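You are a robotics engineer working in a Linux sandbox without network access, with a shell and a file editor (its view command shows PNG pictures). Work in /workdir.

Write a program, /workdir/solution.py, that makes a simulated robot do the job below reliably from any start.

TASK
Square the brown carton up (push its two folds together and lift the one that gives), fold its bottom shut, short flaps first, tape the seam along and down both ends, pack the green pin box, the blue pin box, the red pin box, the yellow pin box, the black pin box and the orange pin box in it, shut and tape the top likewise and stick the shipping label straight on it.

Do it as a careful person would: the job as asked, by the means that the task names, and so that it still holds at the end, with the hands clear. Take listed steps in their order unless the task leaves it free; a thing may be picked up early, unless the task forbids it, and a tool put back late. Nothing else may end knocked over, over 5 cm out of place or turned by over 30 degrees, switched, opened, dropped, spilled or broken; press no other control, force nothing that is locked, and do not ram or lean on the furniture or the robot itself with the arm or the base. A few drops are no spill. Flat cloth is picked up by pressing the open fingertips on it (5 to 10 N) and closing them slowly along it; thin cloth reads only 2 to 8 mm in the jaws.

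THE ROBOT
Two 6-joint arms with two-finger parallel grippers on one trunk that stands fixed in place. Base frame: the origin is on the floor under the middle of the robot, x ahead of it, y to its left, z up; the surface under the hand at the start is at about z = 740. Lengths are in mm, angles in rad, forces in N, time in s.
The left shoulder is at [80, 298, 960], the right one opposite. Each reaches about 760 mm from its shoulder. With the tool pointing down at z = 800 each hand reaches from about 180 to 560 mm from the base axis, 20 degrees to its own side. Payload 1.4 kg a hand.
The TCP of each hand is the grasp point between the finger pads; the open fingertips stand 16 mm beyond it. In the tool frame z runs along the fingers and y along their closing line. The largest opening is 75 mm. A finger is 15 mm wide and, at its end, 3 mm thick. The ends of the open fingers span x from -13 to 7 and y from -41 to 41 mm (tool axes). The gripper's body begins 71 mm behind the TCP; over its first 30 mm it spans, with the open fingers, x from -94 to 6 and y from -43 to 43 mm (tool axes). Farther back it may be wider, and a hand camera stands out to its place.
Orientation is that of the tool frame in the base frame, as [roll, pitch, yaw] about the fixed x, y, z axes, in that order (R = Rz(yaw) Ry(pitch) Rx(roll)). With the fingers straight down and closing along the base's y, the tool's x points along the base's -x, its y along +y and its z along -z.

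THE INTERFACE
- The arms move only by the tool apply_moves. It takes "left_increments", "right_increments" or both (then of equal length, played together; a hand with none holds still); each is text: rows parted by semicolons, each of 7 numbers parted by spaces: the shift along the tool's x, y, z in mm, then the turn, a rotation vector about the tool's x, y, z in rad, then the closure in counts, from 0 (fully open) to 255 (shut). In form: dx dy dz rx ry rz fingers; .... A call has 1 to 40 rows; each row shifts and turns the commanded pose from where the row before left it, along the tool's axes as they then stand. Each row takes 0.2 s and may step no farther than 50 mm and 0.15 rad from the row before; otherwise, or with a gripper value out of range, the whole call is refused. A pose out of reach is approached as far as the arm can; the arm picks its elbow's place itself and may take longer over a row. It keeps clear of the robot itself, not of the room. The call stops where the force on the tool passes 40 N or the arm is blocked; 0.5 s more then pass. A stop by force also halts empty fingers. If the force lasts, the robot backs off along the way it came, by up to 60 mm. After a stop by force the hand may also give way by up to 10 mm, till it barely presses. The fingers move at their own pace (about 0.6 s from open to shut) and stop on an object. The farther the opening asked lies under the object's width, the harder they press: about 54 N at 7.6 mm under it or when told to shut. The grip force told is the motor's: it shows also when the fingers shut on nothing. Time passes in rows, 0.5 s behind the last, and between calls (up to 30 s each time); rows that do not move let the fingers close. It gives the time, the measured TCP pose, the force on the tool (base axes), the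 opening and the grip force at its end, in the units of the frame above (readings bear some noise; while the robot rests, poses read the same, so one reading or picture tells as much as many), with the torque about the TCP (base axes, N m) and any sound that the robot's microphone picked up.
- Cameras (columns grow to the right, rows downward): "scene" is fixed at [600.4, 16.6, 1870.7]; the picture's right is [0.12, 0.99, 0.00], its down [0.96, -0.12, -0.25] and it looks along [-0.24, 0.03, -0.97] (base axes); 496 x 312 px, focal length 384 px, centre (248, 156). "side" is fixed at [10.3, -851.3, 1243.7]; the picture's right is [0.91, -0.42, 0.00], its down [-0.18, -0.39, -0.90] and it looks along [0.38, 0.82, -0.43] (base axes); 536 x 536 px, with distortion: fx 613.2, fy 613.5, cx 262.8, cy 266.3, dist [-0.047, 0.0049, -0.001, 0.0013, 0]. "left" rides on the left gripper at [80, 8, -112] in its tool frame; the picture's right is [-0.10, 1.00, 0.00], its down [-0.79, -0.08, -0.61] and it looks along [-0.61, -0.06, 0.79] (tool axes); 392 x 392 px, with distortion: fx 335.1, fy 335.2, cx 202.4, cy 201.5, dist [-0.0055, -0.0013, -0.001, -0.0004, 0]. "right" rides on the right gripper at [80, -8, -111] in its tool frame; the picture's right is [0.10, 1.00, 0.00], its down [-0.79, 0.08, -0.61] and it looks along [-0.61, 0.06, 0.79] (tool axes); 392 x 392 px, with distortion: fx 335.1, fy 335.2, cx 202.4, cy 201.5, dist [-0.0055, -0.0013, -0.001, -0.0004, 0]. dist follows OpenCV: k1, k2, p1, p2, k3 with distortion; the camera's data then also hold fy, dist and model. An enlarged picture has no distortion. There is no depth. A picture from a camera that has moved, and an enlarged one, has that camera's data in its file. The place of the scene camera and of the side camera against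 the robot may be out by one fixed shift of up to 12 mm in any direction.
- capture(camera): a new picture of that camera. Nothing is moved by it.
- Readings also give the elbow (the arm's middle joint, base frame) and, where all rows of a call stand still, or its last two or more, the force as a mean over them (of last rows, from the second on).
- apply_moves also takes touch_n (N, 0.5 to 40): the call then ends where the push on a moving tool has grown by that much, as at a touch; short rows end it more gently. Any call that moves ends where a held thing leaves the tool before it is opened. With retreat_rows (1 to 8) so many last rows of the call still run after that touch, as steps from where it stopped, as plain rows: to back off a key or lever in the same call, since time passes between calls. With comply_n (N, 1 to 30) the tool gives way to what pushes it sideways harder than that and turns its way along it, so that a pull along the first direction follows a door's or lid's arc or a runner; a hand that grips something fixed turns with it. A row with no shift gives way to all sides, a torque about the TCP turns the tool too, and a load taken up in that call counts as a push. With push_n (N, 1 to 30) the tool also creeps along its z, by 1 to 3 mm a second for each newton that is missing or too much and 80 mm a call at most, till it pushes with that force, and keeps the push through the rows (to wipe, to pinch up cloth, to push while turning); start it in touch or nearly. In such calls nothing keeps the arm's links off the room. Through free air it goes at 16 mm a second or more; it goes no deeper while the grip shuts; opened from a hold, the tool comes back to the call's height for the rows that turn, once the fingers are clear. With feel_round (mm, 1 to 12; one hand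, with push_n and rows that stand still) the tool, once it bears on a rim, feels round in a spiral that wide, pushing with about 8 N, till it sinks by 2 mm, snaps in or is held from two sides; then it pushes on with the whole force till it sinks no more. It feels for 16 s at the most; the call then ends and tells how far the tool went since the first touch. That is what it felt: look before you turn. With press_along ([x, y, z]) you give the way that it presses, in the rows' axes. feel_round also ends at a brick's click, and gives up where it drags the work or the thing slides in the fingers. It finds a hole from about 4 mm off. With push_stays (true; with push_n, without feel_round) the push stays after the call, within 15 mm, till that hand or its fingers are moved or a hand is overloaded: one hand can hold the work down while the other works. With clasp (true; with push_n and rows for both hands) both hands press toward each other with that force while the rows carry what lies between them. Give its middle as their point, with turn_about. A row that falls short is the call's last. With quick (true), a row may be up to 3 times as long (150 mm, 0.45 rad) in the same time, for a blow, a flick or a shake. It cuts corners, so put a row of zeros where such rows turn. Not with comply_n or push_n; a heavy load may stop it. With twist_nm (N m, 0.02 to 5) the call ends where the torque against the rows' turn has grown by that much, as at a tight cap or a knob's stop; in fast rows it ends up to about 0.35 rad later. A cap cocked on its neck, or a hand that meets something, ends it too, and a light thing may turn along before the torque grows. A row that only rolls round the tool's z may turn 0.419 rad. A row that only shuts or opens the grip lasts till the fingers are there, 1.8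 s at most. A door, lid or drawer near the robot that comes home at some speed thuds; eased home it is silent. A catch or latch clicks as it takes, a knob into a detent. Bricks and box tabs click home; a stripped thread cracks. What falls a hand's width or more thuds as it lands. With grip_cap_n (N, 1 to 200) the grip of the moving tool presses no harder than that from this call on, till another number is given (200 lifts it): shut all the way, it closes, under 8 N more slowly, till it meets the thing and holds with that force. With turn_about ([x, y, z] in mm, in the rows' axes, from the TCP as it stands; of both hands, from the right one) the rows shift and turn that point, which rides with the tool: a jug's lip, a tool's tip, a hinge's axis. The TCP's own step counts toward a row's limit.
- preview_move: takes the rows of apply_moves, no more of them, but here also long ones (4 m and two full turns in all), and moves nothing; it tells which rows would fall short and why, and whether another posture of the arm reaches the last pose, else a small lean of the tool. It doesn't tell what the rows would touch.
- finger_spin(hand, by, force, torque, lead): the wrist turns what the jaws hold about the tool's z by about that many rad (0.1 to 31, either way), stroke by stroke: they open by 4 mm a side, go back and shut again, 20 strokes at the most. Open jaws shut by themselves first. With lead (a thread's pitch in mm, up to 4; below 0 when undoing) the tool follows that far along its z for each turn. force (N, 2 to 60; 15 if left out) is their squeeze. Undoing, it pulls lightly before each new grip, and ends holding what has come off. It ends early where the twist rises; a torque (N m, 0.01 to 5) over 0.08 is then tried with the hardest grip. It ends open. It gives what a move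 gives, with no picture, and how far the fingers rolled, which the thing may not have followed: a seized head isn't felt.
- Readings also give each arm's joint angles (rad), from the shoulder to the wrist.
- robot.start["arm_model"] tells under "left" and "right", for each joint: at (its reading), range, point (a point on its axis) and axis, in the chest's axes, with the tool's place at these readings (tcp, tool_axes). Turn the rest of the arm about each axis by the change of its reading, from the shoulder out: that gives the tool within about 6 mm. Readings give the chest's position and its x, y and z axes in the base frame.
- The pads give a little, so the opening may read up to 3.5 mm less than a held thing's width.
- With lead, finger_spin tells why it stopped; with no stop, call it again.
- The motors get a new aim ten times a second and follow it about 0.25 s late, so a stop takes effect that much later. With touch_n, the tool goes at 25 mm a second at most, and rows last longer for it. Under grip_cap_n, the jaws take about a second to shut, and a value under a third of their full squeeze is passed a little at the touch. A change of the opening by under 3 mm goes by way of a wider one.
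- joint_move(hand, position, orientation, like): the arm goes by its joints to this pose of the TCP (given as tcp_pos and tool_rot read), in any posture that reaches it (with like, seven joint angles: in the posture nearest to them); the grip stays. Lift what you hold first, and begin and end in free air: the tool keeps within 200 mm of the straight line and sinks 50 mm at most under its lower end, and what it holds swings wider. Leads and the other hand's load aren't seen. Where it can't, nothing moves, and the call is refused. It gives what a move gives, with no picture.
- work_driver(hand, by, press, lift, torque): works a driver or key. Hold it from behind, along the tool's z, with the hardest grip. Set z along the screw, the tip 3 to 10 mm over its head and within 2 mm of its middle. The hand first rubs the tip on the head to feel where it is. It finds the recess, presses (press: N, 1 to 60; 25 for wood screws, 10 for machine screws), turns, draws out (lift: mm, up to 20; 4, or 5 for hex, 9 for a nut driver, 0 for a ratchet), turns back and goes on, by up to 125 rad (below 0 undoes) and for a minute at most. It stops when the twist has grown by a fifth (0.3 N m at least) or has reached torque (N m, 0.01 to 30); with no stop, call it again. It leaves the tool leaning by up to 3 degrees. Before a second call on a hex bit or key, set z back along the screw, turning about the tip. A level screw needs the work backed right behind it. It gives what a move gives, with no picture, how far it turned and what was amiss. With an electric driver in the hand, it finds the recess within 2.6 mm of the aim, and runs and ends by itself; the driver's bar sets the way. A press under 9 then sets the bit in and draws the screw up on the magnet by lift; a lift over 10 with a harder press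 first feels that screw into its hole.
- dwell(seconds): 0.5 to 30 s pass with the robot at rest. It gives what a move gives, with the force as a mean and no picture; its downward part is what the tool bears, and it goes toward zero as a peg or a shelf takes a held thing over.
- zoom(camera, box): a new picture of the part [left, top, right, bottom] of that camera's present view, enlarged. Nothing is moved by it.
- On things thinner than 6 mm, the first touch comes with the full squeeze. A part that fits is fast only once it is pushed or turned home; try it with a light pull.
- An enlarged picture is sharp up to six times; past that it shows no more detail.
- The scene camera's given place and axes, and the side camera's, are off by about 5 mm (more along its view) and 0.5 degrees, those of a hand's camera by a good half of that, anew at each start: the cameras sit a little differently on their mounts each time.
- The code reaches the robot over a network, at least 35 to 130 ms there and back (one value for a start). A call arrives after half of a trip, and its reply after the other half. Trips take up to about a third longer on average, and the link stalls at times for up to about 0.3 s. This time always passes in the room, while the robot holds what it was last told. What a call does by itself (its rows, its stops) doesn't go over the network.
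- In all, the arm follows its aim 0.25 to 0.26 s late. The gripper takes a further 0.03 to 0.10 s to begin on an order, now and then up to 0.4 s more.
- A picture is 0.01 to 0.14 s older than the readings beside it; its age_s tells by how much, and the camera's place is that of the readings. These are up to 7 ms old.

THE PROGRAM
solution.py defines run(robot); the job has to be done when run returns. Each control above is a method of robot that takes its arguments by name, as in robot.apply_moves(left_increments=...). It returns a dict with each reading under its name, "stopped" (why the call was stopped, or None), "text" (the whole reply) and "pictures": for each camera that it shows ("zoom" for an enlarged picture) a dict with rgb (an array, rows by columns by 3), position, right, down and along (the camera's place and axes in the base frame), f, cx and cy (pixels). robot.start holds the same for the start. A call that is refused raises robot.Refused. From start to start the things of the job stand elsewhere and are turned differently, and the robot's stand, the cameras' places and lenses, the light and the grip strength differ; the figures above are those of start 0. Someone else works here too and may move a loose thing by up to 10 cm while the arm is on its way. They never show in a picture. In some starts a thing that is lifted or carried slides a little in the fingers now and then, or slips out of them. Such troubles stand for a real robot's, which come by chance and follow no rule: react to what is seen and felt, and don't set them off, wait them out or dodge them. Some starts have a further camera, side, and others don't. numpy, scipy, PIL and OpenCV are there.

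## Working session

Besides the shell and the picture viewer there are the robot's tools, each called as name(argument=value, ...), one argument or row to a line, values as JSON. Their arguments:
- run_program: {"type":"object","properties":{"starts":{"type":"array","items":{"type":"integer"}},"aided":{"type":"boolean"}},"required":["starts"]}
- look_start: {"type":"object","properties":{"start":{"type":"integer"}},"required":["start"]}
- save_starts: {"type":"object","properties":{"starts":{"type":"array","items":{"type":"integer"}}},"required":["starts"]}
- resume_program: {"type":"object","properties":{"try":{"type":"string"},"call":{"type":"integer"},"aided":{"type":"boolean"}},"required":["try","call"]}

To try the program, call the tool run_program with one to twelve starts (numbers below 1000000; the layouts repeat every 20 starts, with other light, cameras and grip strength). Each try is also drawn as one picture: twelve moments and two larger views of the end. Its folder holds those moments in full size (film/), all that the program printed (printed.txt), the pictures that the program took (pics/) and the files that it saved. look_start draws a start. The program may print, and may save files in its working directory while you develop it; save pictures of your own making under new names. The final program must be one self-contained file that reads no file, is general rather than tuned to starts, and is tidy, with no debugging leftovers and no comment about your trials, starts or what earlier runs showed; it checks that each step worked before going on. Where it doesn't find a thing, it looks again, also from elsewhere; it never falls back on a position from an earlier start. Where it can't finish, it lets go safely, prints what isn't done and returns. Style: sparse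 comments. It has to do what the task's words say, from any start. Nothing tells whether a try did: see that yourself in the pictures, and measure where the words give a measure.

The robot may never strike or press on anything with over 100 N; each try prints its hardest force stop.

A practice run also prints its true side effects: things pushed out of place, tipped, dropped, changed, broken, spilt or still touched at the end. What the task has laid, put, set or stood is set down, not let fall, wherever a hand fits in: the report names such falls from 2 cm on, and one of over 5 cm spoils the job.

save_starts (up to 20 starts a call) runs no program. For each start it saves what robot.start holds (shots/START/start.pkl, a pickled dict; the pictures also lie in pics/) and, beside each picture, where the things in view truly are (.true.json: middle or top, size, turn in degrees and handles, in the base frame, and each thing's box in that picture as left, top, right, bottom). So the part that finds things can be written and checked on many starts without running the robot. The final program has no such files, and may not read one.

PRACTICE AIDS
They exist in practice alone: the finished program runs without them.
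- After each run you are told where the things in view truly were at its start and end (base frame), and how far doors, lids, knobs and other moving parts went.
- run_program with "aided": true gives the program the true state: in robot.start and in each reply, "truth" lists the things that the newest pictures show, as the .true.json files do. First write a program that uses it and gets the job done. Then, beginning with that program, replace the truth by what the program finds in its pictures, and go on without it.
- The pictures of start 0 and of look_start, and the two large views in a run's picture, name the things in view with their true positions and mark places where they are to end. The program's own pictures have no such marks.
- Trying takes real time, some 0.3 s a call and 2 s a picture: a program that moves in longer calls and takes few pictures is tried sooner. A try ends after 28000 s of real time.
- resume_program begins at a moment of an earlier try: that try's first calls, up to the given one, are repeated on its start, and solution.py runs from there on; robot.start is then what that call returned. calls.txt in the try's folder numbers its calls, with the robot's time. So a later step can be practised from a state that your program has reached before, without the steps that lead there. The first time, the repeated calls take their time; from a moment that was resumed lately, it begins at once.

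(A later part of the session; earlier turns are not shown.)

```bash
cd /workdir && cat src/d_find.py src/z_run.py dev.py stub_all.py; cat solution.py
```

```text
def oblong(x0, x1, y0, y1, z=0.0):
    return [(x0, x1, y0, y0, z), (x0, x1, y1, y1, z), (x0, x0, y0, y1, z), (x1, x1, y0, y1, z)]


def ring(x, y, r, z):
    h = 0.25 * r
    return [e for s in (-r, r) for e in ((x - h, x + h, y + s, y + s, z), (x + s, x + s, y - h, y + h, z))]


WOOD = vec(0.64, 0.53, 0.40)
COLOURS = {"green": (0.33, 0.52, 0.36), "blue": (0.28, 0.42, 0.65), "red": (0.68, 0.32, 0.3),
           "yellow": (0.84, 0.68, 0.26), "black": (0.25, 0.24, 0.25), "orange": (0.84, 0.46, 0.27)}
# Patterns: (x0, x1, y0, y1, brightness), or a disc where y1 is None. Edges: (x0, x1, y0, y1, z), along x or y.
BOX_PATTERN = [(-39, 39, -18, 18, 0.0), (-33, 33, -12.5, 12.5, 1.0)]
BOX_EDGES = oblong(-33, 33, -12.7, 12.7)
LABEL_PATTERN = [(-56, 56, -25, 79, 0.0), (-38, 38, -57, 57, 1.0), (-26, 26, -44, -24, 0.6)]
LABEL_EDGES = oblong(-38, 38, -57, 57)
GUN_PATTERN = [(-315, -45, 0, 115, 0.0), (-295, -165, 22, 45, 1.0), (-106.5, 58.5, 54, None, 0.3),
               (-106.5, 58.5, 37, None, 1.0)]
GUN_EDGES = [(-290, -170, b, b, 11) for b in (22.8, 43.8)] + ring(-106.5, 58.5, 37, 25) * 3 + ring(0, 0, 12, 25) * 3
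FLAT_EDGES = ([(u, u, -270, -52, 12) for u in (-128, -48, 48, 128)] + [(u, u, -48, 110, 10) for u in (-124, -44, 44, 124)]
              + [(-48, 48, 111, 111, 8), (-48, 48, -272, -272, 10)]
              + [(a, b, v, v, z) for a, b in ((-124, -50), (50, 124))
                 for v, z in ((-51, 12), (-49, 12), (-51, 12), (-49, 12), (108, 8), (-269, 10))])
LEAFLET_LEAN = rad(19)


def white_of(view):
    """The colour of white in a picture, from the wood of the table."""
    rgb, seen = view.plan(level(400, 0, TABLE), (200, 650), 8)
    pixels = rgb[seen > 0]
    warmth = np.log((pixels[:, 0] + 5) / (pixels[:, 2] + 5))
    return np.median(pixels[abs(warmth - np.percentile(warmth, 70)) < 0.1], 0) / WOOD.astype(np.float32)


def paleness(rgb):
    return rgb.min(2)


def redness(rgb):
    return np.clip((rgb[..., 0] - rgb[..., 1]) / (rgb[..., 0] + rgb[..., 1] + 0.2), 0.08, 0.4) * 2


def search(view, frame, half, feature, pattern, turns, step=2.0, count=1):
    """Places in a frame's plane where the picture is most like a pattern: (likeness, pose), best first."""
    rgb, seen = view.plan(frame, half, step)
    if seen.mean() < 0.05:
        return []
    picture = feature(rgb / white_of(view))
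    picture[seen == 0] = np.median(picture[seen > 0])
    x0, x1, y0, y1, _ = pattern[0]
    middle = vec(x0 + x1, y0 + y1, 0) / 2
    n = int(math.hypot(x1 - x0, y1 - y0) / 2 / step) + 1
    grid = np.mgrid[-n:n + 0.6:0.5, -n:n + 0.6:0.5].transpose(1, 2, 0) * step - step / 4
    best, way = np.zeros((2, *picture.shape), np.float32)
    for turn in turns:
        x, y = np.moveaxis(grid @ rz(turn)[:2, :2] + middle[:2], 2, 0)
        drawn = np.zeros((*x.shape, 2), np.float32)
        for a, b, c, d, value in pattern:
            drawn[np.hypot(x - a, y - b) < c if d is None else (x > a) & (x < b) & (y > c) & (y < d)] = value, 1
        shape, mask = cv2.split(cv2.resize(drawn, (2 * n + 1,) * 2, interpolation=cv2.INTER_AREA))
        shape, mask = shape - mask * shape.sum() / mask.sum(), mask / mask.sum()
        shape /= np.sqrt((shape ** 2).sum() * (mask > 0).sum())
        spread = cv2.filter2D(picture ** 2, -1, mask) - cv2.filter2D(picture, -1, mask) ** 2
        likeness = cv2.filter2D(picture, -1, shape) / np.sqrt(np.maximum(spread, 0) + 0.003)
        way[likeness > best] = turn
        best = np.maximum(best, likeness)
    found = []
    for _ in range(count):
        i, k = np.unravel_index(best.argmax(), best.shape)
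        place = (vec(i, k) - np.array(best.shape) // 2) * step
        found.append((float(best[i, k]), frame @ level(*place, 0, float(way[i, k])) @ pose(None, -middle)))
        cv2.circle(best, (int(k), int(i)), int(36 / step), 0, -1)
    return found


def edge_sums(view, frame, half, step):
    """Running sums of edge strength along x and along y."""
    rgb, seen = view.plan(frame, half, step)
    rgb = np.log(np.maximum(rgb, 0) + 15)
    seen = cv2.erode(seen, np.ones((5, 5), np.uint8))
    sums = []
    for axis in (0, 1):
        smooth = cv2.blur(rgb, (1, 9) if axis == 0 else (9, 1))
        slope = cv2.Sobel(smooth, -1, 1 - axis, axis, scale=0.125)
        strength = np.sqrt(cv2.transform(slope * slope, np.ones((1, 3)) / 3))
        sums.append(np.cumsum(np.where(seen > 0, strength / (strength + 0.04) - 0.2, 0), axis, np.float32))
    return sums


def fit_edges(views, edges, frame, reach, turns, step):
    """Shifts and turns a frame in its plane until the edges lie on those in the pictures: (score, pose).

    Of edges that carry the same name, the best one counts."""
    names, edges = [e[5] if len(e) > 5 else k for k, e in enumerate(edges)], np.array([e[:5] for e in edges], float)
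    r = int(reach / step)
    middle = vec(edges[:, :2].min() + edges[:, :2].max(), edges[:, 2:4].min() + edges[:, 2:4].max(), 0) / 2
    cells = np.round((edges[:, :4] - middle[[0, 0, 1, 1]]) / step).astype(int)
    n = np.array([abs(cells[:, :2]).max(), abs(cells[:, 2:]).max()]) + r + 1
    cells += np.repeat(n - r, 2)
    scores = np.zeros((len(turns), 2 * r + 1, 2 * r + 1))
    for (score, turn), view in itertools.product(zip(scores, turns), views):
        sums = {z: edge_sums(view, frame @ level(*middle[:2], z, turn), n * step, step) for z in set(edges[:, 4])}
        best = {}
        for name, z, (i0, i1, k0, k1) in zip(names, edges[:, 4], cells):
            total = sums[z][int(i0 == i1)]
            along = total[i1:, k1:][:2 * r + 1, :2 * r + 1] - total[i0:, k0:][:2 * r + 1, :2 * r + 1]
            best[name] = np.maximum(best.get(name, along), along)
        score += sum(best.values())
    scores /= len(views) * sum(dict(zip(names, cells @ [-1, 1, -1, 1])).values())
    peak = np.array(np.unravel_index(scores.argmax(), scores.shape))
    place = peak.astype(float)
    for axis, e in enumerate(np.eye(3, dtype=int)):
        if 0 < peak[axis] < scores.shape[axis] - 1:
            a, b, c = (scores[peak[0] + s].max() if axis == 0 else scores[tuple(peak + s * e)] for s in (-1, 0, 1))
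            place[axis] += (a - c) / (2 * (a - 2 * b + c) - 1e-9)
    turn = np.interp(place[0], range(len(turns)), turns)
    return scores.max(), frame @ level(*middle[:2], 0, turn) @ pose(None, np.r_[(place[1:] - r) * step, 0] - middle)


def spread_of(limit, step):
    return rad(np.arange(-limit, limit + step / 2, step))


def colour_of(view, box):
    """How far the band on a pin box's lid is from the likeliest colour, and that colour's name."""
    rgb, seen = view.plan(box, (36, 21), 1.0)
    white = np.percentile(rgb[6:-6, 4:25], 85, axis=(0, 1))
    band, ends = rgb[:, 30:].reshape(-1, 3) / white, rgb[[0, 1, -2, -1], 5:25].reshape(-1, 3) / white
    colour, rim = (np.log(np.median(a[a.min(1) <= np.percentile(a.min(1), 60)], 0) + 0.1) for a in (band, ends))
    far = {name: np.linalg.norm((colour - np.log(np.add(c, 0.1))) @ (np.eye(3) - 0.25)) for name, c in COLOURS.items()}
    name = min(far, key=far.get)
    lettering = np.diff(paleness(rgb[8:-8, 32:38] / white), axis=0).std()
    return far[name] + 0.5 * np.linalg.norm((colour - rim) @ (np.eye(3) - 0.25)) + 1 - seen.mean() - min(0.3, 4 * lettering), name


def find_boxes(view, middle, half):
    """Pin boxes in a picture, by colour: (doubt, pose of the lid's middle)."""
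    found = {}
    for likeness, label in search(view, level(*middle[:2], TABLE + 30), half, paleness, BOX_PATTERN,
                                  rad(np.arange(0, 180, 10)), step=2.5, count=9):
        if likeness > 0.5:
            score, label = fit_edges([view], BOX_EDGES, label, 3, spread_of(6, 2), 0.8)
            ways = [label @ level(0, 6.5, 0), label @ level(0, -6.5, 0, math.pi)]
            (doubt, name), box = min(((colour_of(view, box), box) for box in ways), key=lambda a: a[0][0])
            if score > 0.4 and doubt < min(0.25, found.get(name, [1])[0]):
                found[name] = doubt, box
    return found


def find_gun(view, middle, half):
    for likeness, gun in search(view, level(*middle[:2], TABLE + 50), half, redness, GUN_PATTERN,
                                spread_of(178, 4), step=4):
        if likeness > 0.73:
            return fit_edges([view], GUN_EDGES, shifted(gun, -21 * Z), 10, spread_of(4, 1), 1.0)[1]
    return None


def gun_stays(view, gun):
    """False if the red that shows round the gun's place lies elsewhere than on its handle and core."""
    rgb, seen = view.plan(gun @ pose(None, [-180, 45, 20]), (190, 130), 2.0)
    a, b = np.mgrid[-370:11:2, -85:176:2]
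    red = (redness(rgb / white_of(view)) > 0.53) & (seen > 0)
    own = (np.hypot(a + 106.5, b - 58.5) < 43) | (abs(b - 33) < 20) & (abs(a + 225) < 80)
    return (red & own).sum() > max(150, 0.85 * red.sum())


def find_label(view, middle, half):
    for likeness, label in search(view, level(*middle[:2], TABLE + 75), half, paleness, LABEL_PATTERN,
                                  rad(np.arange(-150, -30, 5)), step=3, count=2):
        score, label = fit_edges([view], LABEL_EDGES, label, 6, spread_of(5, 1), 0.7)
        if likeness > 0.7 and score > 0.4:
            return label
    return None


def find_flat(views, guess, reach):
    """The flat carton: the frame lies under the middle of the long wall that rests on the table."""
    edges = [(*e[:4], 11) for e in FLAT_EDGES]
    flat = fit_edges(views, edges, guess, reach, spread_of(18, 1.2), 2.5)[1]
    return fit_edges(views, FLAT_EDGES, flat, 7, spread_of(1.5, 0.5), 1.0)


def find_leaflet(points, views):
    """The middle of the leaflet's foot; x points away from the robot."""
    points = points[(points[:, 2] > TABLE + 45) & (points[:, 0] > 420) & (abs(points[:, 1]) < 350)]
    foot = points[:, 0] - (points[:, 2] - TABLE) * math.tan(LEAFLET_LEAN)
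    points, foot = (a[abs(foot - np.median(foot)) < 18] for a in (points, foot))
    middle = (points[:, 1].min() + points[:, 1].max()) / 2
    slope, x = np.polyfit(points[:, 1] - middle, foot, 1)
    frame = level(x, middle, TABLE, -math.atan(slope))
    face = frame @ pose(ry(LEAFLET_LEAN - math.pi / 2))
    face = fit_edges(views, [(20, 290, y, y, 0) for y in (-210, 210)], face, 90, [0.0], 3.0)[1]
    return frame @ pose(None, (inv(frame) @ face)[1, 3] * Y)


def run(robot):
    job = Labelling(robot)
    steps = [("look over the table", job.calibrate), ("lay the tape gun ready", job.park_gun),
             ("make room for the carton", job.clear_work_spot), ("square the carton up", job.square),
             ("stand it bottom up", job.stand_inverted), ("fold the bottom's short flaps", job.fold_bottom_shorts),
             ("shut and tape the bottom", job.seal_bottom), ("stand the carton upright", job.stand_upright),
             ("pack the pin boxes", job.pack), ("shut and tape the top", job.seal_top),
             ("turn the carton for the label", job.ready_label), ("stick the label on", job.stick_label)]
    for k, (_, step) in enumerate(steps):
        try:
            step()
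        except (Failed, robot.Refused) as trouble:
            print(f"Stopped: {trouble}. Not done: {'; '.join(name for name, _ in steps[k:])}.")
            job.withdraw(job.R, job.L)
            break
    try:
        job.return_gun()
    except (Failed, robot.Refused) as trouble:
        print(f"Stopped: {trouble}. Not done: put the tape gun back.")
    job.withdraw(job.R, job.L)
# development harness: exec'd by the experiment solution.py
import glob as _g, pickle, time, os, sys, traceback
for _f in sorted(_g.glob('/workdir/src/*.py')): exec(compile(open(_f).read(),_f,'exec'))
from PIL import Image
np.set_printoptions(precision=1,suppress=True,linewidth=200)
_log=open('log.txt','a') if '/runs/' in os.getcwd() else sys.stdout
def log(*a):
    print(*a,file=_log,flush=True)
class Counting:
    def __init__(s,robot,n=0):
        s.r=robot;s.n=n;s.start=robot.start;s.Refused=robot.Refused;s.t=robot.start.get('t',0);s.truth={};s.pics=0;s.note(robot.start)
    def note(s,r):
        s.last=r.get('truth') or []
        for t in s.last: s.truth[t['name']+(str([round(v/60) for v in t['centre']]) if t['name']=='pin box' else '')]=t
    def __getattr__(s,k):
        f=getattr(s.r,k)
        def g(**kw):
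            s.n+=1
            r=f(**kw)
            s.t=r.get('t',s.t)
            if 'truth' in r: s.note(r)
            if r.get('stopped'): log('   STOP',s.n,r['stopped'][:70],r.get('left_force'),r.get('right_force'))
            h=[l for l in r['text'].split('\n') if l.startswith('heard') and set(l[7:].split(', '))!={'rip'}]
            if h: log('   SOUND',s.n,h)
            if 'short by' in r.get('text',''): log('   TEXT',s.n,[l for l in r['text'].split('\n') if 'short by' in l][0][:200])
            return r
        return g
def plain(v):
    if isinstance(v,View): return ('VIEW',{**v.__dict__,'blurred':{}})
    if isinstance(v,list): return [plain(x) for x in v]
    if isinstance(v,dict): return {k:plain(x) for k,x in v.items()}
    return v
def unplain(v):
    if isinstance(v,tuple) and len(v)==2 and isinstance(v[0],str) and v[0]=='VIEW':
        o=View.__new__(View);o.__dict__.update(v[1],blurred={});return o
    if isinstance(v,list): return [unplain(x) for x in v]
    if isinstance(v,dict): return {k:unplain(x) for k,x in v.items()}
    return v
def save(j,name):
    d=plain({k:v for k,v in j.__dict__.items() if k not in('robot','L','R','reply')})
    pickle.dump((j.robot.n,d,j.L.__dict__,j.R.__dict__,j.robot.truth),open(f'ck_{name}.pkl','wb'));log('CHECKPOINT',name,'call',j.robot.n,'t',j.robot.t)
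def load(cls,robot,path):
    n,d,l,r,truth=pickle.load(open('/workdir/runs/'+path+'.pkl','rb'))
    j=cls.__new__(cls);j.carried=None;j.__dict__.update(unplain(d))
    if robot is not None: j.robot=Counting(robot,n);j.reply=robot.start;j.robot.truth=truth
    else: j.truth=truth
    j.L=Arm.__new__(Arm);j.L.__dict__.update(l);j.R=Arm.__new__(Arm);j.R.__dict__.update(r)
    return j
_k=[0]
def keep(rgb,name):
    _k[0]+=1;Image.fromarray(rgb).save(f's{_k[0]:02d}_{name}.png')
def shot(j,name,centre,size=250,cam='side'):
    if cam not in j.cams: cam='scene'
    p=j.cams[cam];c=at(inv(camera_pose(p)),centre);u=p['f']*c[:2]/c[2]+[p['cx'],p['cy']];h=p['f']*size/c[2]
    H,W=p['shape'][:2];hx=h*W/H
    r=j.robot.zoom(camera=cam,box=[int(max(0,u[0]-hx)),int(max(0,u[1]-h)),int(min(W,u[0]+hx)),int(min(H,u[1]+h))])
    keep(r['pictures']['zoom']['rgb'],name+'_'+cam);return r.get('truth')
def cams_of(robot): return {c:{**{k:v for k,v in p.items() if k!='rgb'},'shape':p['rgb'].shape} for c,p in robot.start['pictures'].items()}
def state(j,tag='',arms=None):
    log(tag,'n',j.robot.n,*[f"| {a.name[0]} now {a.now[:3,3]} aim-now {a.aim[:3,3]-a.now[:3,3]} dr {deg(rotvec(a.aim[:3,:3]@a.now[:3,:3].T))} F {a.force} gap {a.gap}" for a in arms or (j.L,j.R)])
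def brief(T):
    s=[]
    for t in T or []:
        n=t['name'].replace('brown carton','C')
        if 'now' in t and (abs(t['now'])<3 or abs(t['now']-90)<(2 if 'wall' in n else 4)): continue
        if 'now' in t: s.append(f"{''.join(w[0] for w in n.split()[1:])}={t['now']:.0f}" if 'wall' not in n else f"{n.split()[1]}W={t['now']:.0f}")
        elif n in('C','red tape gun'): s.append(f"{n[-3:]}{[int(v) for v in t['centre']]} yaw{t['yaw']:.0f} tilt{t['tilt']}")
    return ' '.join(sorted(s))
def fresh(robot,cls):
    j=cls(Counting(robot));j.cams=cams_of(robot);return j
def tget(T,name):
    return next((t for t in T or [] if t['name']==name or t['name']=='brown carton '+name),None)
def mg(arm,Ts): return np.round([arm.margin(T) for T in Ts],2).tolist()
def look2(j,n,c,size=220):
    T=shot(j,n,vec(*c),size);T2=j.robot.capture(camera='scene').get('truth') or [];T=list({t['name']:t for t in (T or [])+T2}.values());log(n,brief(T));return T
class Fake:
    def __init__(s,k): s.start=pickle.load(open(f'/workdir/shots/{k}/start.pkl','rb'))
def lay(cls,k):
    j=cls(Fake(k));j.__dict__.update(pickle.load(open(f'/workdir/tmp/lay{k}.pkl','rb')));return j
def plot(j,extra=(),title='',sc=.3):
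    im=np.full((int(800*sc),int(1400*sc),3),255,np.uint8)
    px=lambda P:np.int32(np.c_[(750-P[:,1])*sc*1.0-10,(820-P[:,0])*sc])
    def draw(b,c):
        T,h=b;P=at(T,np.array([[sx*h[0],sy*h[1],0] for sx,sy in((1,1),(1,-1),(-1,-1),(-1,1))]));cv2.polylines(im,[px(P)],True,c,1,cv2.LINE_AA)
    draw(block(j.leaflet,-345,135,-590,520,0,0),(180,150,100));draw(PLATFORM,(128,128,128))
    for n,bs in j.blocks.items():
        if n not in('table','wall'):
            for b in bs[n=='leaflet':]: draw(b,(0,0,0))
    for bs,c in extra:
        for b in bs: draw(b,c)
    cv2.putText(im,title,(3,12),0,.4,(0,0,200),1,cv2.LINE_AA);return Image.fromarray(im)
def fmt(v):
    if isinstance(v,np.ndarray) and v.shape==(4,4): return f'<{v[0,3]:.0f},{v[1,3]:.0f},{v[2,3]:.0f}|{deg(yaw_of(v)):.1f}>'
    if isinstance(v,np.ndarray): return '['+' '.join(f'{x:.1f}' for x in v.ravel())+']'
    if isinstance(v,(float,np.floating)): return f'{v:.2f}'
    if isinstance(v,(tuple,list)): return '('+','.join(map(fmt,v))+')'
    return str(v)
def drawn(view,edges,C):
    im=view.rgb.copy()
    for x0,x1,y0,y1,z,*_ in edges:
        p=(view.pixels(at(C,[[x0,y0,z],[x1,y1,z]]))*8).astype(int)
        for a in p: cv2.circle(im,tuple(map(int,a)),16,(0,0,255),-1,cv2.LINE_AA,3)
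    return im
def devcls(cls,pics=(),truths=(),quiet=(),cks=()):
    class Dev(cls):
        def note(s,tag,*a):
            extra=''
            if a and isinstance(a[-1],list) and isinstance(a[-2],View):
                pickle.dump((plain(a[-2]),a[-1],a[-3],s.carton,s.robot.last),open(f'v_{s.robot.n}.pkl','wb'))
                if tag in pics or '*' in pics: keep(drawn(a[-2],a[-1],a[-3]),tag)
                if tag=='locate' and max(a[1])<.3: keep(drawn(a[-2],a[-1],a[-3]),tag)
                a=a[:-2]+('from',s.carton);extra=brief(s.robot.last)
            elif a and isinstance(a[-1],View):
                pickle.dump((plain(a[-1]),s.L.__dict__,s.R.__dict__,getattr(s,'grasp',None),s.boxes,s.robot.last),open(f'h_{tag}_{s.robot.n}.pkl','wb'));a=a[:-1]
            elif tag=='failed':
                T=shot(s,tag,vec(380,0,800),480);keep(s.robot.capture(camera='scene')['pictures']['scene']['rgb'],tag)
                extra=brief(T)+' '+' '.join(f"box{[int(v) for v in t['centre']]}t{t['tilt']}" for t in s.robot.last if t['name']=='pin box')
            elif tag in pics or ('*' in pics and tag not in quiet):
                c=s.focus if getattr(s,'focus',None) is not None else (at(s.carton,[0,0,110]),260)
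                T=shot(s,tag,*c);extra=brief(T)
            elif tag in truths: extra=brief(s.robot.capture(camera='scene').get('truth'))
            elif tag=='flat': extra=brief([t for t in s.robot.last if 'now' not in t])
            if tag in cks: save(s,tag+str(s.robot.n))
            if tag not in quiet: log(f'{s.robot.t:.0f}s #{s.robot.n}',tag,*map(fmt,a),extra)
    return Dev
def stages(robot,cls,names,ck=None,**k):
    """runs stages; ck: 'NNN_start*/ck_x' of this start"""
    D=devcls(cls,**k)
    j=load(D,robot,ck) if ck else fresh(robot,D)
    try:
        for n in names:
            n,*a=n if isinstance(n,tuple) else (n,)
            if callable(n): n(j,*a);n=n.__name__
            else: getattr(j,n)(*a)
            save(j,n+''.join(map(str,a)))
    except Failed as e: log('GAVE UP in',n,e);j.note('failed','end')
    except Exception: log(traceback.format_exc()[-900:])
    return j
exec(open('/workdir/dev.py').read())
ALL=['calibrate','park_gun','clear_work_spot','square','stand_inverted','fold_bottom_shorts','seal_bottom','stand_upright','pack','seal_top','ready_label','stick_label','return_gun']
def run(robot):
    stages(robot,Labelling,ALL,pics=('ended','wiped'),truths=('carried','near90','gripped','put','far80'),quiet=('way',),cks=('shut',))
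exec(open('/workdir/dev.py').read())
def run(robot):
    stages(robot,Labelling,['calibrate','park_gun','clear_work_spot','square','stand_inverted','fold_bottom_shorts'],pics=('drawing','carried','creased','locate'),truths=('way',))
```

```bash
cd /workdir && for k in 0 4 9 15 16 17; do echo == $k; sed -n '/CHECKPOINT square/,$p' runs/056_start$k/log.txt | cut -c1-190 | head -24; done; cat src/c_vision.py | sed -n 1,75p; cat src/e_sight.py | sed -n 60,131p
```

```text
== 0
CHECKPOINT square call 94 t 170.5
170s #94 clasp left (0,45,25) 0.38 
183s #99 drawing 2.90 C[435, 60, 747] yaw-85 tilt5 backW=112 bbf=-17 leftW=68 rightW=68
185s #101 way 0 2.50 [-4.5 -6.6 2.7] [1.0 -1.6 -2.4] C[396, 26, 790] yaw-86 tilt22 backW=103 bbf=-5 leftW=77 rightW=77
186s #103 way 1 2.50 [-3.9 -5.1 4.8] [0.2 0.1 -2.3] C[351, 16, 815] yaw-87 tilt35 backW=103 bbf=-5 leftW=77 rightW=77
188s #105 way 2 2.50 [-6.9 -1.6 -1.4] [-0.7 0.5 -1.7] C[311, 7, 843] yaw-88 tilt50 backW=103 bbf=-5 leftW=77 rightW=77
189s #107 way 3 2.50 [-6.4 -2.5 1.2] [-2.6 1.3 -2.1] C[300, -1, 857] yaw-89 tilt64 backW=103 bbf=-5 leftW=77 rightW=77
190s #109 way 4 2.50 [-10.2 0.2 -1.4] [-2.4 0.5 -1.7] C[300, -2, 866] yaw-91 tilt78 backW=106 bbf=-5 leftW=74 rightW=74
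192s #111 way 5 2.50 [-9.9 -3.1 -0.6] [-3.4 2.2 -0.7] C[293, -7, 869] yaw-91 tilt89 backW=106 bbf=-4 leftW=74 rightW=74
192s #113 way 6 2.50 [-16.8 -2.5 -5.7] [2.3 -0.1 4.6] C[293, -8, 869] yaw-91 tilt90 backW=106 leftW=74 rightW=74
194s #115 carried 2.50 C[294, -8, 869] yaw-90 tilt90 backW=107 bbf=6 leftW=73 rightW=73
202s #119 locate 0 (0.21) <401,-37,740|-0.2> from <368,-40,740|0.0> C[292, -8, 869] yaw-90 tilt90 rightW=73
202s #120 locate 0 (0.27) <326,7,740|0.2> from <368,-40,740|0.0> C[292, -8, 869] yaw-90 tilt90 rightW=73
CHECKPOINT stand_inverted call 120 t 201.8
209s #124 shorts 40 
211s #125 shorts 80 
216s #129 creased 8.20 7.40 C[377, -3, 867] yaw-97 tilt89 fbf=-96 ftf=-14 leftW=81 rbf=3 rightW=81
222s #133 locate 1 (0.21,0.28) <326,15,740|0.3> from <326,7,740|0.2> C[362, -3, 869] yaw-100 tilt90
222s #135 failed the short flaps do not stay down C[362, -3, 869] yaw-100 tilt90 box[315, 317, 755]t0 box[355, 459, 755]t0 box[396, 262, 755]t0 box[507, 438, 755]t0 box[525, 305, 755]t0 box[
225s #138 locate 0 (0.28,0.21) <326,14,740|-0.1> from <326,15,740|0.3> C[362, -3, 869] yaw-100 tilt90
232s #142 shorts 40 
234s #143 shorts 80 
238s #147 creased 6.90 7.50 C[389, 14, 867] yaw-99 tilt89 fbf=-105 ftf=-12 leftW=77 rightW=77
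245s #151 locate 1 (0.20,0.26) <326,7,740|0.2> from <326,14,740|-0.1> C[383, -8, 869] yaw-93 tilt90
== 4
CHECKPOINT square call 106 t 197.3
197s #106 clasp right (0,30,30) 0.30 
208s #112 drawing 2.90 C[315, -6, 744] yaw-86 tilt3 backW=101 bbf=-22 rightW=79
211s #114 way 0 2.80 [0.7 6.6 -1.2] [-0.6 0.1 -2.3] C[314, -10, 797] yaw-86 tilt24 backW=102 bbf=-7 leftW=78 rightW=78
213s #116 way 1 2.80 [-0.4 5.2 1.7] [0.1 -1.0 -1.8] C[305, -12, 812] yaw-87 tilt33 backW=102 bbf=-7 leftW=78 rightW=78
214s #118 way 2 2.80 [-1.6 1.6 3.0] [-0.6 -1.1 -2.7] C[292, -13, 836] yaw-87 tilt47 backW=102 bbf=-8 leftW=78 rightW=78
216s #120 way 3 2.80 [-5.4 -3.9 0.4] [-2.2 -0.3 -1.3] C[281, -13, 852] yaw-88 tilt59 backW=102 bbf=-8 leftW=78 rightW=78
217s #122 way 4 2.80 [-11.3 -12.3 -6.0] [0.1 -0.8 1.1] C[280, -11, 860] yaw-89 tilt72 backW=103 bbf=-9 leftW=77 rightW=77
219s #124 way 5 2.80 [-8.1 -0.3 0.2] [-2.7 -1.1 -2.1] C[250, -10, 869] yaw-89 tilt88 backW=104 bbf=-5 rightW=76
220s #126 way 6 2.80 [-13.5 -1.4 -6.8] [2.4 2.2 5.3] C[250, -9, 869] yaw-89 tilt90 backW=104 bbf=-3 rightW=76
221s #128 carried 2.80 C[250, -9, 869] yaw-89 tilt90 backW=104 bbf=7 leftW=76 rightW=76
230s #132 locate 0 (0.19) <333,-15,740|0.4> from <320,-40,740|0.0> C[249, -9, 869] yaw-89 tilt90 gun[207, -522, 769] yaw35 tilt0 rightW=76
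230s #133 locate 0 (0.27) <236,4,740|0.8> from <320,-40,740|0.0> C[249, -9, 869] yaw-89 tilt90 gun[207, -522, 769] yaw35 tilt0 rightW=76
238s #135 locate 0 (0.22) <300,-15,740|-0.1> from <320,-40,740|0.0> C[249, -9, 869] yaw-89 tilt90 backW=104 leftW=76 rightW=76
242s #137 locate 0 (0.23) <336,-26,740|-12.9> from <320,-40,740|0.0> C[249, -9, 869] yaw-89 tilt90 backW=104 leftW=76 rightW=76
242s #139 failed the carton was not found as it should stand C[249, -9, 869] yaw-89 tilt90 backW=104 leftW=76 rightW=76 box[208, 188, 755]t0 box[288, 354, 755]t0 box[316, 188, 755]t0 box[529
255s #144 locate 1 (0.11,0.19) <333,-15,740|0.4> from <320,-40,740|0.0> C[249, -9, 869] yaw-89 tilt90 gun[207, -522, 769] yaw35 tilt0 rightW=76
255s #145 locate 1 (0.20,0.26) <236,4,740|1.0> from <320,-40,740|0.0> C[249, -9, 869] yaw-89 tilt90 gun[207, -522, 769] yaw35 tilt0 rightW=76
264s #147 locate 1 (0.16,0.21) <299,-14,740|-1.1> from <320,-40,740|0.0> C[249, -9, 869] yaw-89 tilt90 backW=104 leftW=76 rightW=76
268s #149 locate 1 (0.12,0.23) <337,-25,740|-12.9> from <320,-40,740|0.0> C[249, -9, 869] yaw-89 tilt90 backW=104 leftW=76 rightW=76
268s #151 failed the carton was not found as it should stand C[249, -9, 869] yaw-89 tilt90 backW=104 leftW=76 rightW=76 box[208, 188, 755]t0 box[288, 354, 755]t0 box[316, 188, 755]t0 box[529
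282s #156 locate 1 (0.11,0.19) <333,-15,740|0.4> from <320,-40,740|0.0> C[249, -9, 869] yaw-89 tilt90 gun[207, -522, 769] yaw35 tilt0 rightW=76
282s #157 locate 1 (0.19,0.26) <236,4,740|1.1> from <320,-40,740|0.0> C[249, -9, 869] yaw-89 tilt90 gun[207, -522, 769] yaw35 tilt0 rightW=76
291s #159 locate 1 (0.16,0.20) <299,-17,740|-1.5> from <320,-40,740|0.0> C[249, -9, 869] yaw-89 tilt90 backW=104 leftW=76 rightW=76
== 9
CHECKPOINT square call 126 t 242.2
242s #126 clasp right (0,45,25) 0.38 
254s #132 drawing 2.80 C[337, 71, 744] yaw-90 tilt3 backW=97 bbf=-18 leftW=83 rightW=83
256s #134 way 0 2.50 [-1.9 6.9 1.9] [-0.7 -0.7 -1.9] C[315, 55, 787] yaw-89 tilt21 backW=101 bbf=-5 leftW=79 rightW=79
258s #136 way 1 2.50 [-4.1 4.0 7.7] [-1.0 0.0 -1.8] C[301, 44, 814] yaw-89 tilt34 backW=101 bbf=-5 leftW=79 rightW=79
260s #138 way 2 2.50 [-4.8 0.4 5.9] [-0.7 0.1 -1.5] C[286, 25, 839] yaw-89 tilt48 backW=101 bbf=-6 leftW=79 rightW=79
261s #140 way 3 2.50 [-5.8 -3.4 5.7] [-2.5 -1.3 -2.0] C[272, 10, 855] yaw-89 tilt62 backW=101 bbf=-6 leftW=79 rightW=79
263s #142 way 4 2.50 [-11.8 -8.5 4.0] [-1.1 -0.1 -0.6] C[269, 7, 864] yaw-89 tilt75 backW=104 bbf=-6 leftW=76 rightW=76
264s #144 way 5 2.50 [-7.9 -2.2 6.8] [-2.4 -0.4 -1.5] C[250, -1, 869] yaw-89 tilt89 backW=106 bbf=-4 leftW=74 rightW=74
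265s #146 way 6 2.50 [-15.9 -4.2 0.5] [1.8 0.4 6.4] C[252, -1, 869] yaw-89 tilt90 backW=106 leftW=74 rightW=74
267s #148 carried 2.50 C[253, -2, 869] yaw-89 tilt90 backW=105 bbf=7 leftW=75 rightW=75
274s #152 locate 0 (0.20) <338,-22,740|-8.7> from <321,-40,740|0.0> C[251, -1, 869] yaw-90 tilt90 gun[500, -431, 769] yaw76 tilt0 rightW=75
274s #153 locate 0 (0.16) <333,-21,740|-1.6> from <321,-40,740|0.0> C[251, -1, 869] yaw-90 tilt90 gun[500, -431, 769] yaw76 tilt0 rightW=75
278s #155 locate 0 (0.15) <335,-36,740|-3.5> from <321,-40,740|0.0> C[251, -1, 869] yaw-90 tilt90 backW=105 rightW=75
282s #157 locate 0 (0.24) <332,-33,740|-1.6> from <321,-40,740|0.0> C[251, -1, 869] yaw-90 tilt90 backW=105 leftW=75 rightW=75
282s #159 failed the carton was not found as it should stand C[251, -1, 869] yaw-90 tilt90 backW=105 leftW=75 rightW=75 box[315, 465, 755]t0 box[385, 287, 755]t0 box[436, 457, 755]t0 box[298
291s #164 locate 1 (0.07,0.20) <338,-22,740|-8.7> from <321,-40,740|0.0> C[251, -1, 869] yaw-90 tilt90 gun[500, -431, 769] yaw76 tilt0 rightW=75
291s #165 locate 1 (0.13,0.16) <333,-21,740|-1.6> from <321,-40,740|0.0> C[251, -1, 869] yaw-90 tilt90 gun[500, -431, 769] yaw76 tilt0 rightW=75
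295s #167 locate 1 (0.11,0.15) <336,-37,740|-3.4> from <321,-40,740|0.0> C[251, -1, 869] yaw-90 tilt90 backW=105 rightW=75
299s #169 locate 1 (0.18,0.23) <331,-33,740|-1.6> from <321,-40,740|0.0> C[251, -1, 869] yaw-90 tilt90 backW=105 leftW=75 rightW=75
299s #171 failed the carton was not found as it should stand C[251, -1, 869] yaw-90 tilt90 backW=105 leftW=75 rightW=75 box[315, 465, 755]t0 box[385, 287, 755]t0 box[436, 457, 755]t0 box[298
309s #176 locate 1 (0.08,0.20) <338,-22,740|-8.7> from <321,-40,740|0.0> C[251, -1, 869] yaw-90 tilt90 gun[500, -431, 769] yaw76 tilt0 rightW=75
309s #177 locate 1 (0.13,0.16) <333,-21,740|-1.5> from <321,-40,740|0.0> C[251, -1, 869] yaw-90 tilt90 gun[500, -431, 769] yaw76 tilt0 rightW=75
313s #179 locate 1 (0.10,0.17) <337,-36,740|-3.1> from <321,-40,740|0.0> C[251, -1, 869] yaw-90 tilt90 backW=105 rightW=75
== 15
CHECKPOINT square call 103 t 173.6
174s #103 clasp left (-30,45,35) 0.15 
184s #110 drawing 3.00 C[330, -83, 744] yaw-85 tilt3 backW=108 bbf=-26 rightW=72
187s #112 way 0 2.80 [2.1 -8.3 4.0] [-0.1 -1.8 -1.7] C[323, -70, 797] yaw-86 tilt26 backW=103 bbf=-10 leftW=77 rightW=77
188s #114 way 1 2.80 [1.8 -5.0 5.0] [-0.7 0.0 -1.4] C[320, -67, 805] yaw-87 tilt30 backW=103 bbf=-10 leftW=77 rightW=77
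189s #116 way 2 2.80 [-2.6 2.8 -0.2] [0.1 -0.4 -0.2] C[306, -57, 830] yaw-88 tilt44 backW=103 bbf=-10 leftW=77 rightW=77
191s #118 way 3 2.80 [-12.7 13.5 -4.2] [-1.7 0.7 -0.1] C[313, -52, 843] yaw-89 tilt52 backW=103 bbf=-13 leftW=77 rightW=77
192s #120 way 4 3.00 [-32.8 23.2 -18.8] [-0.3 1.1 4.4] C[322, -44, 855] yaw-91 tilt62 backW=105 bbf=-13 leftW=75 rightW=75
193s #122 way 5 2.50 [-10.1 8.3 -3.2] [0.0 0.3 0.3] C[263, -17, 870] yaw-91 tilt90 backW=105 leftW=75 rightW=75
194s #124 way 6 2.50 [-19.8 6.6 -10.4] [2.4 -2.2 5.2] C[264, -16, 869] yaw-91 tilt90 backW=106 leftW=74 rightW=74
195s #126 carried 2.50 C[264, -16, 869] yaw-90 tilt90 backW=107 bbf=7 leftW=73 rightW=73
203s #130 locate 0 (0.23) <347,-28,740|-0.3> from <330,-40,740|0.0> C[263, -16, 869] yaw-91 tilt90 gun[255, -538, 769] yaw34 tilt0 rightW=73
203s #131 locate 0 (0.24) <347,79,740|-1.0> from <330,-40,740|0.0> C[263, -16, 869] yaw-91 tilt90 gun[255, -538, 769] yaw34 tilt0 rightW=73
212s #133 locate 0 (0.14) <319,-34,740|-16.3> from <330,-40,740|0.0> C[263, -16, 869] yaw-91 tilt90 backW=107 leftW=73 rightW=73
215s #135 locate 0 (0.23) <346,-37,740|-4.9> from <330,-40,740|0.0> C[263, -16, 869] yaw-91 tilt90 backW=107 leftW=73 rightW=73
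215s #137 failed the carton was not found as it should stand C[263, -16, 869] yaw-91 tilt90 backW=107 leftW=73 rightW=73 box[270, 356, 755]t0 box[215, 266, 755]t0 box[410, 194, 755]t0 box[25
228s #142 locate 1 (0.17,0.23) <347,-27,740|-0.2> from <330,-40,740|0.0> C[263, -16, 869] yaw-91 tilt90 gun[255, -538, 769] yaw34 tilt0 rightW=73
228s #143 locate 0 (0.18,0.17) <372,21,740|-1.1> from <330,-40,740|0.0> C[263, -16, 869] yaw-91 tilt90 gun[255, -538, 769] yaw34 tilt0 rightW=73
237s #145 locate 0 (0.17,0.14) <335,-17,740|-1.3> from <330,-40,740|0.0> C[263, -16, 869] yaw-91 tilt90 backW=107 leftW=73 rightW=73
241s #147 locate 1 (0.10,0.22) <345,-39,740|-3.0> from <330,-40,740|0.0> C[263, -16, 869] yaw-91 tilt90 backW=107 leftW=73 rightW=73
241s #149 failed the carton was not found as it should stand C[263, -16, 869] yaw-91 tilt90 backW=107 leftW=73 rightW=73 box[270, 356, 755]t0 box[215, 266, 755]t0 box[410, 194, 755]t0 box[25
254s #154 locate 1 (0.17,0.23) <347,-27,740|-0.2> from <330,-40,740|0.0> C[263, -16, 869] yaw-91 tilt90 gun[255, -538, 769] yaw34 tilt0 rightW=73
254s #155 locate 0 (0.18,0.17) <372,21,740|-1.2> from <330,-40,740|0.0> C[263, -16, 869] yaw-91 tilt90 gun[255, -538, 769] yaw34 tilt0 rightW=73
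263s #157 locate 0 (0.18,0.14) <336,-17,740|-1.5> from <330,-40,740|0.0> C[263, -16, 869] yaw-91 tilt90 backW=107 leftW=73 rightW=73
== 16
CHECKPOINT square call 103 t 182.9
183s #103 clasp right (0,45,20) 0.47 
195s #110 drawing 2.30 C[427, 86, 744] yaw-100 tilt3 backW=101 bbf=-14 rightW=79
197s #112 way 0 2.60 [-2.6 3.9 1.1] [0.6 1.6 -1.4] C[395, 71, 782] yaw-97 tilt18 backW=102 leftW=78 rightW=78
199s #114 way 1 2.60 [-1.3 2.9 4.6] [0.4 0.6 -2.8] C[333, 50, 820] yaw-95 tilt37 backW=102 bbf=-3 leftW=78 rightW=78
200s #116 way 2 2.60 [-0.7 4.4 0.9] [-2.1 -1.4 -2.7] C[292, 28, 847] yaw-94 tilt52 backW=102 bbf=-3 leftW=78 rightW=78
202s #118 way 3 2.60 [-1.4 2.9 0.8] [-1.9 0.7 -1.7] C[282, 11, 868] yaw-92 tilt67 backW=102 bbf=-3 leftW=78 rightW=78
203s #120 way 4 2.60 [-0.8 1.7 2.1] [-1.9 -0.1 -1.7] C[279, -10, 877] yaw-91 tilt81 backW=102 bbf=-3 leftW=78 rightW=78
204s #122 way 5 2.60 [-1.3 1.1 1.4] [-2.9 0.2 -2.1] C[279, -25, 877] yaw-89 tilt91 backW=102 bbf=-4 leftW=78 rightW=78
205s #124 way 6 2.60 [-9.2 -1.2 -4.0] [1.4 -0.5 3.0] C[283, -21, 872] yaw-89 tilt91 backW=102 bbf=-4 leftW=78 rightW=78
207s #126 carried 2.60 C[281, -23, 869] yaw-90 tilt90 backW=100 bbf=5 leftW=80 rightW=80
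214s #130 locate 0 (0.25) <373,-34,740|-10.0> from <359,-40,740|0.0> C[280, -23, 869] yaw-90 tilt90 gun[350, -486, 769] yaw64 tilt0 rightW=80
214s #131 locate 0 (0.24) <379,-35,740|-10.1> from <359,-40,740|0.0> C[280, -23, 869] yaw-90 tilt90 gun[350, -486, 769] yaw64 tilt0 rightW=80
222s #133 locate 0 (0.16) <322,-22,740|-13.0> from <359,-40,740|0.0> C[280, -23, 869] yaw-90 tilt90 backW=100 leftW=80 rightW=80
226s #135 locate 0 (0.26) <366,-35,740|-10.8> from <359,-40,740|0.0> C[280, -23, 869] yaw-90 tilt90 backW=100 leftW=80 rightW=80
226s #137 failed the carton was not found as it should stand C[280, -23, 869] yaw-90 tilt90 backW=100 leftW=80 rightW=80 box[323, 270, 755]t0 box[353, 371, 755]t0 box[494, 281, 755]t0 box[46
239s #142 locate 1 (0.12,0.29) <360,-39,740|0.2> from <359,-40,740|0.0> C[280, -23, 869] yaw-90 tilt90 gun[350, -486, 769] yaw64 tilt0 rightW=80
CHECKPOINT stand_inverted call 142 t 239.0
246s #146 shorts 40 
248s #147 shorts 80 
   TEXT 148 right hand out of reach, approached as far as the arm can: row 1 (row 1: the arm would meet the other arm; short by 6.0 mm and 0.0 rad)
251s #151 creased 7.70 8.50 C[283, -39, 869] yaw-91 tilt90 backW=93 lbf=76 leftW=87 rbf=68 rightW=87
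   STOP 153 stopped in row 1 (left hand): the arm was blocked (hand on something o [0.1, 0.8, 2.9] [-0.5, -0.3, 2.3]
253s #155 failed stopped in row 1 (left hand): the arm was blocked (hand on something outside); the command C[282, -38, 869] yaw-91 tilt90 lbf=83 leftW=88 rbf=76 rightW=88 box[323, 270, 755]
== 17
CHECKPOINT square call 95 t 174.5
174s #95 clasp right (0,60,20) -0.43 
188s #101 drawing 0.20 C[483, 78, 742] yaw-97 tilt0 backW=105 rightW=75
188s #103 failed the fingers missed the flap C[483, 78, 742] yaw-97 tilt0 backW=105 rightW=75 box[384, 397, 755]t0 box[500, 363, 755]t0 box[514, 260, 755]t0 box[482, 434, 755]t0 box[636, 250
200s #108 locate 0 (0.34,0.27) <482,57,740|-7.1> from <449,32,740|0.4> gun[380, -391, 769] yaw45 tilt0
200s #108 clasp right (-60,60,20) -0.40 
211s #113 drawing 2.80 C[479, 82, 748] yaw-97 tilt5 backW=104 bbf=-11 rightW=76
213s #115 way 0 2.80 [-2.4 5.8 2.8] [-0.4 0.6 -2.3] C[453, 69, 782] yaw-95 tilt18 backW=104 rightW=76
215s #117 way 1 2.80 [1.4 2.9 6.9] [-0.1 0.0 -1.9] C[402, 56, 819] yaw-94 tilt37 backW=104 rightW=76
217s #119 way 2 2.80 [-1.0 -0.8 5.3] [-1.7 -0.9 -1.1] C[371, 42, 845] yaw-93 tilt52 backW=104 rightW=76
218s #121 way 3 2.80 [-0.6 -1.6 6.0] [-2.1 0.4 -2.3] C[360, 28, 862] yaw-91 tilt67 backW=104 rightW=76
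220s #123 way 4 2.80 [-1.1 -3.7 4.7] [-3.0 0.6 -1.5] C[355, 12, 869] yaw-90 tilt81 backW=104 rightW=76
221s #125 way 5 2.80 [-3.0 -6.0 5.2] [-3.9 0.6 -2.0] C[355, 3, 871] yaw-89 tilt90 backW=104 rightW=76
222s #127 way 6 2.80 [-12.9 -3.8 1.2] [2.3 0.0 4.4] C[355, 5, 869] yaw-89 tilt90 backW=104 rightW=76
223s #129 carried 2.80 C[351, 3, 871] yaw-91 tilt89 backW=102 bbf=3 rightW=78
232s #133 locate 0 (0.20) <464,-9,740|-0.2> from <431,-40,740|0.0> C[371, -15, 869] yaw-107 tilt90 gun[380, -391, 769] yaw45 tilt0 rightW=78
232s #134 locate 0 (0.20) <456,-68,740|-25.8> from <431,-40,740|0.0> C[371, -15, 869] yaw-107 tilt90 gun[380, -391, 769] yaw45 tilt0 rightW=78
235s #136 locate 0 (0.20) <454,-67,740|-24.2> from <431,-40,740|0.0> C[371, -15, 869] yaw-107 tilt90 backW=102 leftW=78 rightW=78
239s #138 locate 0 (0.15) <461,-22,740|-19.0> from <431,-40,740|0.0> C[371, -15, 869] yaw-107 tilt90 backW=102 leftW=78 rightW=78
239s #140 failed the carton was not found as it should stand C[371, -15, 869] yaw-107 tilt90 backW=102 leftW=78 rightW=78 box[384, 397, 755]t0 box[500, 363, 755]t0 box[514, 260, 755]t0 box[4
249s #145 locate 1 (0.10,0.20) <464,-9,740|-0.2> from <431,-40,740|0.0> C[371, -15, 869] yaw-107 tilt90 gun[380, -391, 769] yaw45 tilt0 rightW=78
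249s #146 locate 1 (0.12,0.20) <456,-68,740|-25.8> from <431,-40,740|0.0> C[371, -15, 869] yaw-107 tilt90 gun[380, -391, 769] yaw45 tilt0 rightW=78
253s #148 locate 1 (0.10,0.18) <431,-58,740|-27.0> from <431,-40,740|0.0> C[371, -15, 869] yaw-107 tilt90 backW=102 leftW=78 rightW=78
257s #150 locate 1 (0.10,0.16) <461,-22,740|-19.1> from <431,-40,740|0.0> C[371, -15, 869] yaw-107 tilt90 backW=102 leftW=78 rightW=78


TOUR = {"left": [[-0.46, 0.59, 1.19, 1.4, 0.49, 0.05], [-0.37, 0.18, 2.52, 0.48, 0.41, 0.6],
                 [0.75, -0.79, 2.22, 0.61, 1.66, 0.89], [1.2, -0.42, 2.06, 1.15, 2.12, 1.67],
                 [0.25, 0.63, 1.06, 1.31, 1.27, 0.38], [0.67, 0.41, 1.62, 1.4, 2.29, -0.65],
                 [1.19, -0.04, 2.48, 0.11, 2.64, -1.78], [0.53, 0.11, 2.42, -0.48, 2.16, -0.69]],
        "right": [[0.95, -0.19, 1.44, 1.2, 2.13, -1.61], [0.16, 0.14, 2.35, -0.5, 0.94, 0.25],
                  [0.38, 0.36, 0.99, 1.37, 1.44, 0.37], [-0.22, 0.65, 1.25, 1.33, 0.84, -0.18],
                  [0.74, -0.1, 2.52, -0.11, 1.69, 0.72], [1.1, -0.35, 2.2, 1.07, 2.2, 1.79],
                  [0.01, -0.42, 2.37, 0.17, 0.85, 1.86], [-0.03, 0.55, 1.32, 1.25, 0.51, 1.41]]}


class View:
    """A picture without distortion and the place of its camera."""

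    def __init__(self, picture, T, arm=None):
        self.rgb, self.T = np.ascontiguousarray(picture["rgb"]), T
        self.f, self.centre = picture["f"], vec(picture["cx"], picture["cy"]) - 0.5
        self.side, self.links = (arm.side, arm.links) if arm else (0, None)
        self.free, self.blurred = np.ones(self.rgb.shape[:2], np.uint8), {}

    def pixels(self, points):
        c = at(inv(self.T), points)
        return self.f * c[..., :2] / np.maximum(c[..., 2:], 1) + self.centre

    def rays(self, pixels):
        d = (np.asarray(pixels, float) - self.centre) / self.f
        return np.concatenate([d, np.ones_like(d[..., :1])], -1) @ self.T[:3, :3].T

    def on_level(self, pixels, z):
        d = self.rays(pixels)
        return self.T[:3, 3] + d * (z - self.T[2, 3]) / np.minimum(d[..., 2:], -1e-3)

    def plan(self, frame, half, step=1.0):
        """The picture laid on a frame's x-y plane (rows run along x), and where it shows anything."""
        n = np.round(np.divide(half, step)).astype(int)
        B = (inv(self.T) @ frame)[:3]
        B = np.column_stack([B[:, 1] * step, B[:, 0] * step, B[:, 3] - step * (B[:, :2] @ n)])
        H = np.array([[self.f, 0, self.centre[0]], [0, self.f, self.centre[1]], [0, 0, 1]]) @ B
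        size, flags = (2 * int(n[1]) + 1, 2 * int(n[0]) + 1), cv2.WARP_INVERSE_MAP
        coarser = min(8, round(step * self.f / max(50, (inv(self.T) @ frame)[2, 3])))
        if coarser not in self.blurred:
            self.blurred[coarser] = cv2.GaussianBlur(self.rgb.astype(np.float32), (0, 0), 0.3 * coarser + 0.1)
        rgb = self.blurred[coarser]
        ahead = B[2, 0] * np.arange(size[0]) + B[2, 1] * np.arange(size[1])[:, None] + B[2, 2] > 30
        return (cv2.warpPerspective(rgb, H, size, flags=flags | cv2.INTER_LINEAR, borderMode=cv2.BORDER_REPLICATE),
                cv2.warpPerspective(self.free, H, size, flags=flags | cv2.INTER_NEAREST) * ahead)

    def hide(self, balls):
        for c, r in zip(at(inv(self.T), balls[:, :3]), balls[:, 3]):
            if c[2] > r + 10:
                u = np.clip(self.f * c[:2] / c[2] + self.centre, -1e4, 1e4)
                cv2.circle(self.free, (int(u[0]), int(u[1])), int(1.15 * self.f * r / c[2]) + 2, 0, -1)


def features(view):
    sift = cv2.SIFT_create(700, contrastThreshold=0.02, enable_precise_upscale=True)
    keys, marks = sift.detectAndCompute(cv2.cvtColor(view.rgb, cv2.COLOR_RGB2GRAY), view.free)
    if len(keys) < 2:
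        return np.zeros((0, 2)), np.zeros((0, 128))
    return (np.array([k.pt for k in keys]) - view.centre) / view.f, np.sqrt(marks / marks.sum(1, keepdims=True))


def crossing(origins, rays, index):
    """For each index, the point nearest to its rays."""
    rays = rays / np.linalg.norm(rays, axis=1, keepdims=True)
    across = np.eye(3) - rays[:, :, None] * rays[:, None, :]
    A, b = summed(index, across), summed(index, across @ origins[..., None])
    return np.linalg.solve(A + 1e-7 * np.eye(3), b)[..., 0]


def summed(index, values):
    return np.add.reduceat(values, np.flatnonzero(np.r_[1, np.diff(index)]))


            frame = pose(rz(bearing + swing) @ ry(-tilt) @ rz(roll) @ axes(-Z, Y), target)
            return frame @ pose(None, -distance * Z) @ pose(rx(-0.22)) @ inv(arm.mount)

        def worth(option, floor):
            T = posed(option)
            cost = option[0] / 60 + 0.15 * abs(arm.ik(T) - near).max()
            return min(0.7, self.ease(arm, [T], (), (floor + cost) / 3)) * 3 - cost

        option, _ = best_of(itertools.product((10, 25, 40, 55), (0, -35, 35), (0, -45, 45, -90, 90)), worth)
        arm.fingers = 0
        self.travel({arm: posed(option)})
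        return self.hand_view(arm)

    def calibrate(self):
        """Looks over the table with all three cameras, and fits the robot's model to the pictures."""
        L, R = self.L, self.R
        self.park(L, R)
        views = [self.scene_view(vec(*middle), reach) for middle, reach in
                 (((430, 310, 760), 290), ((590, 0, 860), 270), ((370, -60, 750), 300), ((400, -430, 780), 270))]
        for left, right in zip(TOUR["left"], TOUR["right"]):
            self.travel({L: np.array(left), R: np.array(right)})
            views += [self.hand_view(L), self.hand_view(R)]
            if right[0] > 1:
                views.insert(4, self.scene_view(vec(400, -480, 780), 300))
        bundle = Bundle(views, (L, R))
        if len(bundle.points) < 30:
            raise Failed("the cameras' pictures could not be matched")
        for arm, x in ((L, bundle.x), (R, bundle.x[15:])):
            arm.offset, arm.shift, arm.last = x[:6], bundle.shift(arm.side)[0], None
            arm.mount = arm.nominal_mount @ pose(rot(x[6:9]), x[9:12])
        for view in views + [self.scene]:
            view.T = bundle.camera(view)[0]
        self.survey(views, bundle.points)

    def survey(self, views, points):
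        left = [view for view in views if view.side < 0]
        self.leaflet = find_leaflet(points, views[1:2])
        self.blocks["leaflet"] = [block(self.leaflet @ pose(ry(LEAFLET_LEAN)), -2, 70, -214, 214, 0, 310),
                                  block(self.leaflet, 0, 136, -214, 214, 0, 60)]
        self.blocks["wall"] = [block(self.leaflet, 130, 300, -1000, 1000, -100, 1000)]
        for view in views[:1] + left:
            if len(self.boxes) < len(COLOURS):
                for name, (_, box) in find_boxes(view, self.on_table(-130, 350), (260, 260)).items():
                    self.set_box(name, self.boxes.get(name, box))
        self.set_gun(self.seek("tape gun", find_gun, self.on_table(-130, -350), (230, 200), views[4:2:-1]))
        self.set_label(self.seek("label", find_label, self.on_table(-150, -520), (230, 180), views[4:2:-1]))
        self.carton = find_flat(views[2:3], level(*self.on_table(-190, 40), TABLE), 130)[1]
        self.blocks["carton"] = flat_blocks(self.carton)

    def seek(self, name, find, middle, half, views):
        """Looks for a thing on the right in these views, then with the right hand from above."""
        places = ([*(middle[:2] + shift), TABLE + 50] for shift in ((0, 0), (-90, -50), (90, -50), (0, 90)))
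        for view in itertools.chain(views, (self.view_from(self.R, vec(*place), 340) for place in places)):
            found = find(view, middle, half)
            if found is not None:
                return found
        raise Failed(f"the {name} was not found")

    def on_table(self, x, y):
        """A place on the table, from the foot of the leaflet."""
        return at(self.leaflet, [x, y, 0])[:2]

    def set_box(self, name, box):
        self.boxes[name], self.blocks[name] = box, [block(box, -37.5, 37.5, -22, 22, -30, 0)]

    def set_gun(self, gun):
        self.gun, self.blocks["gun"] = gun, gun_blocks(gun)

    def set_label(self, label):
        self.label = label
        self.blocks["feeder"] = [block(label, -60, 60, -34, 86, -75, 0)]
        self.blocks["label"] = [block(label, -38, 38, -57, 57, -3, 1)]
```

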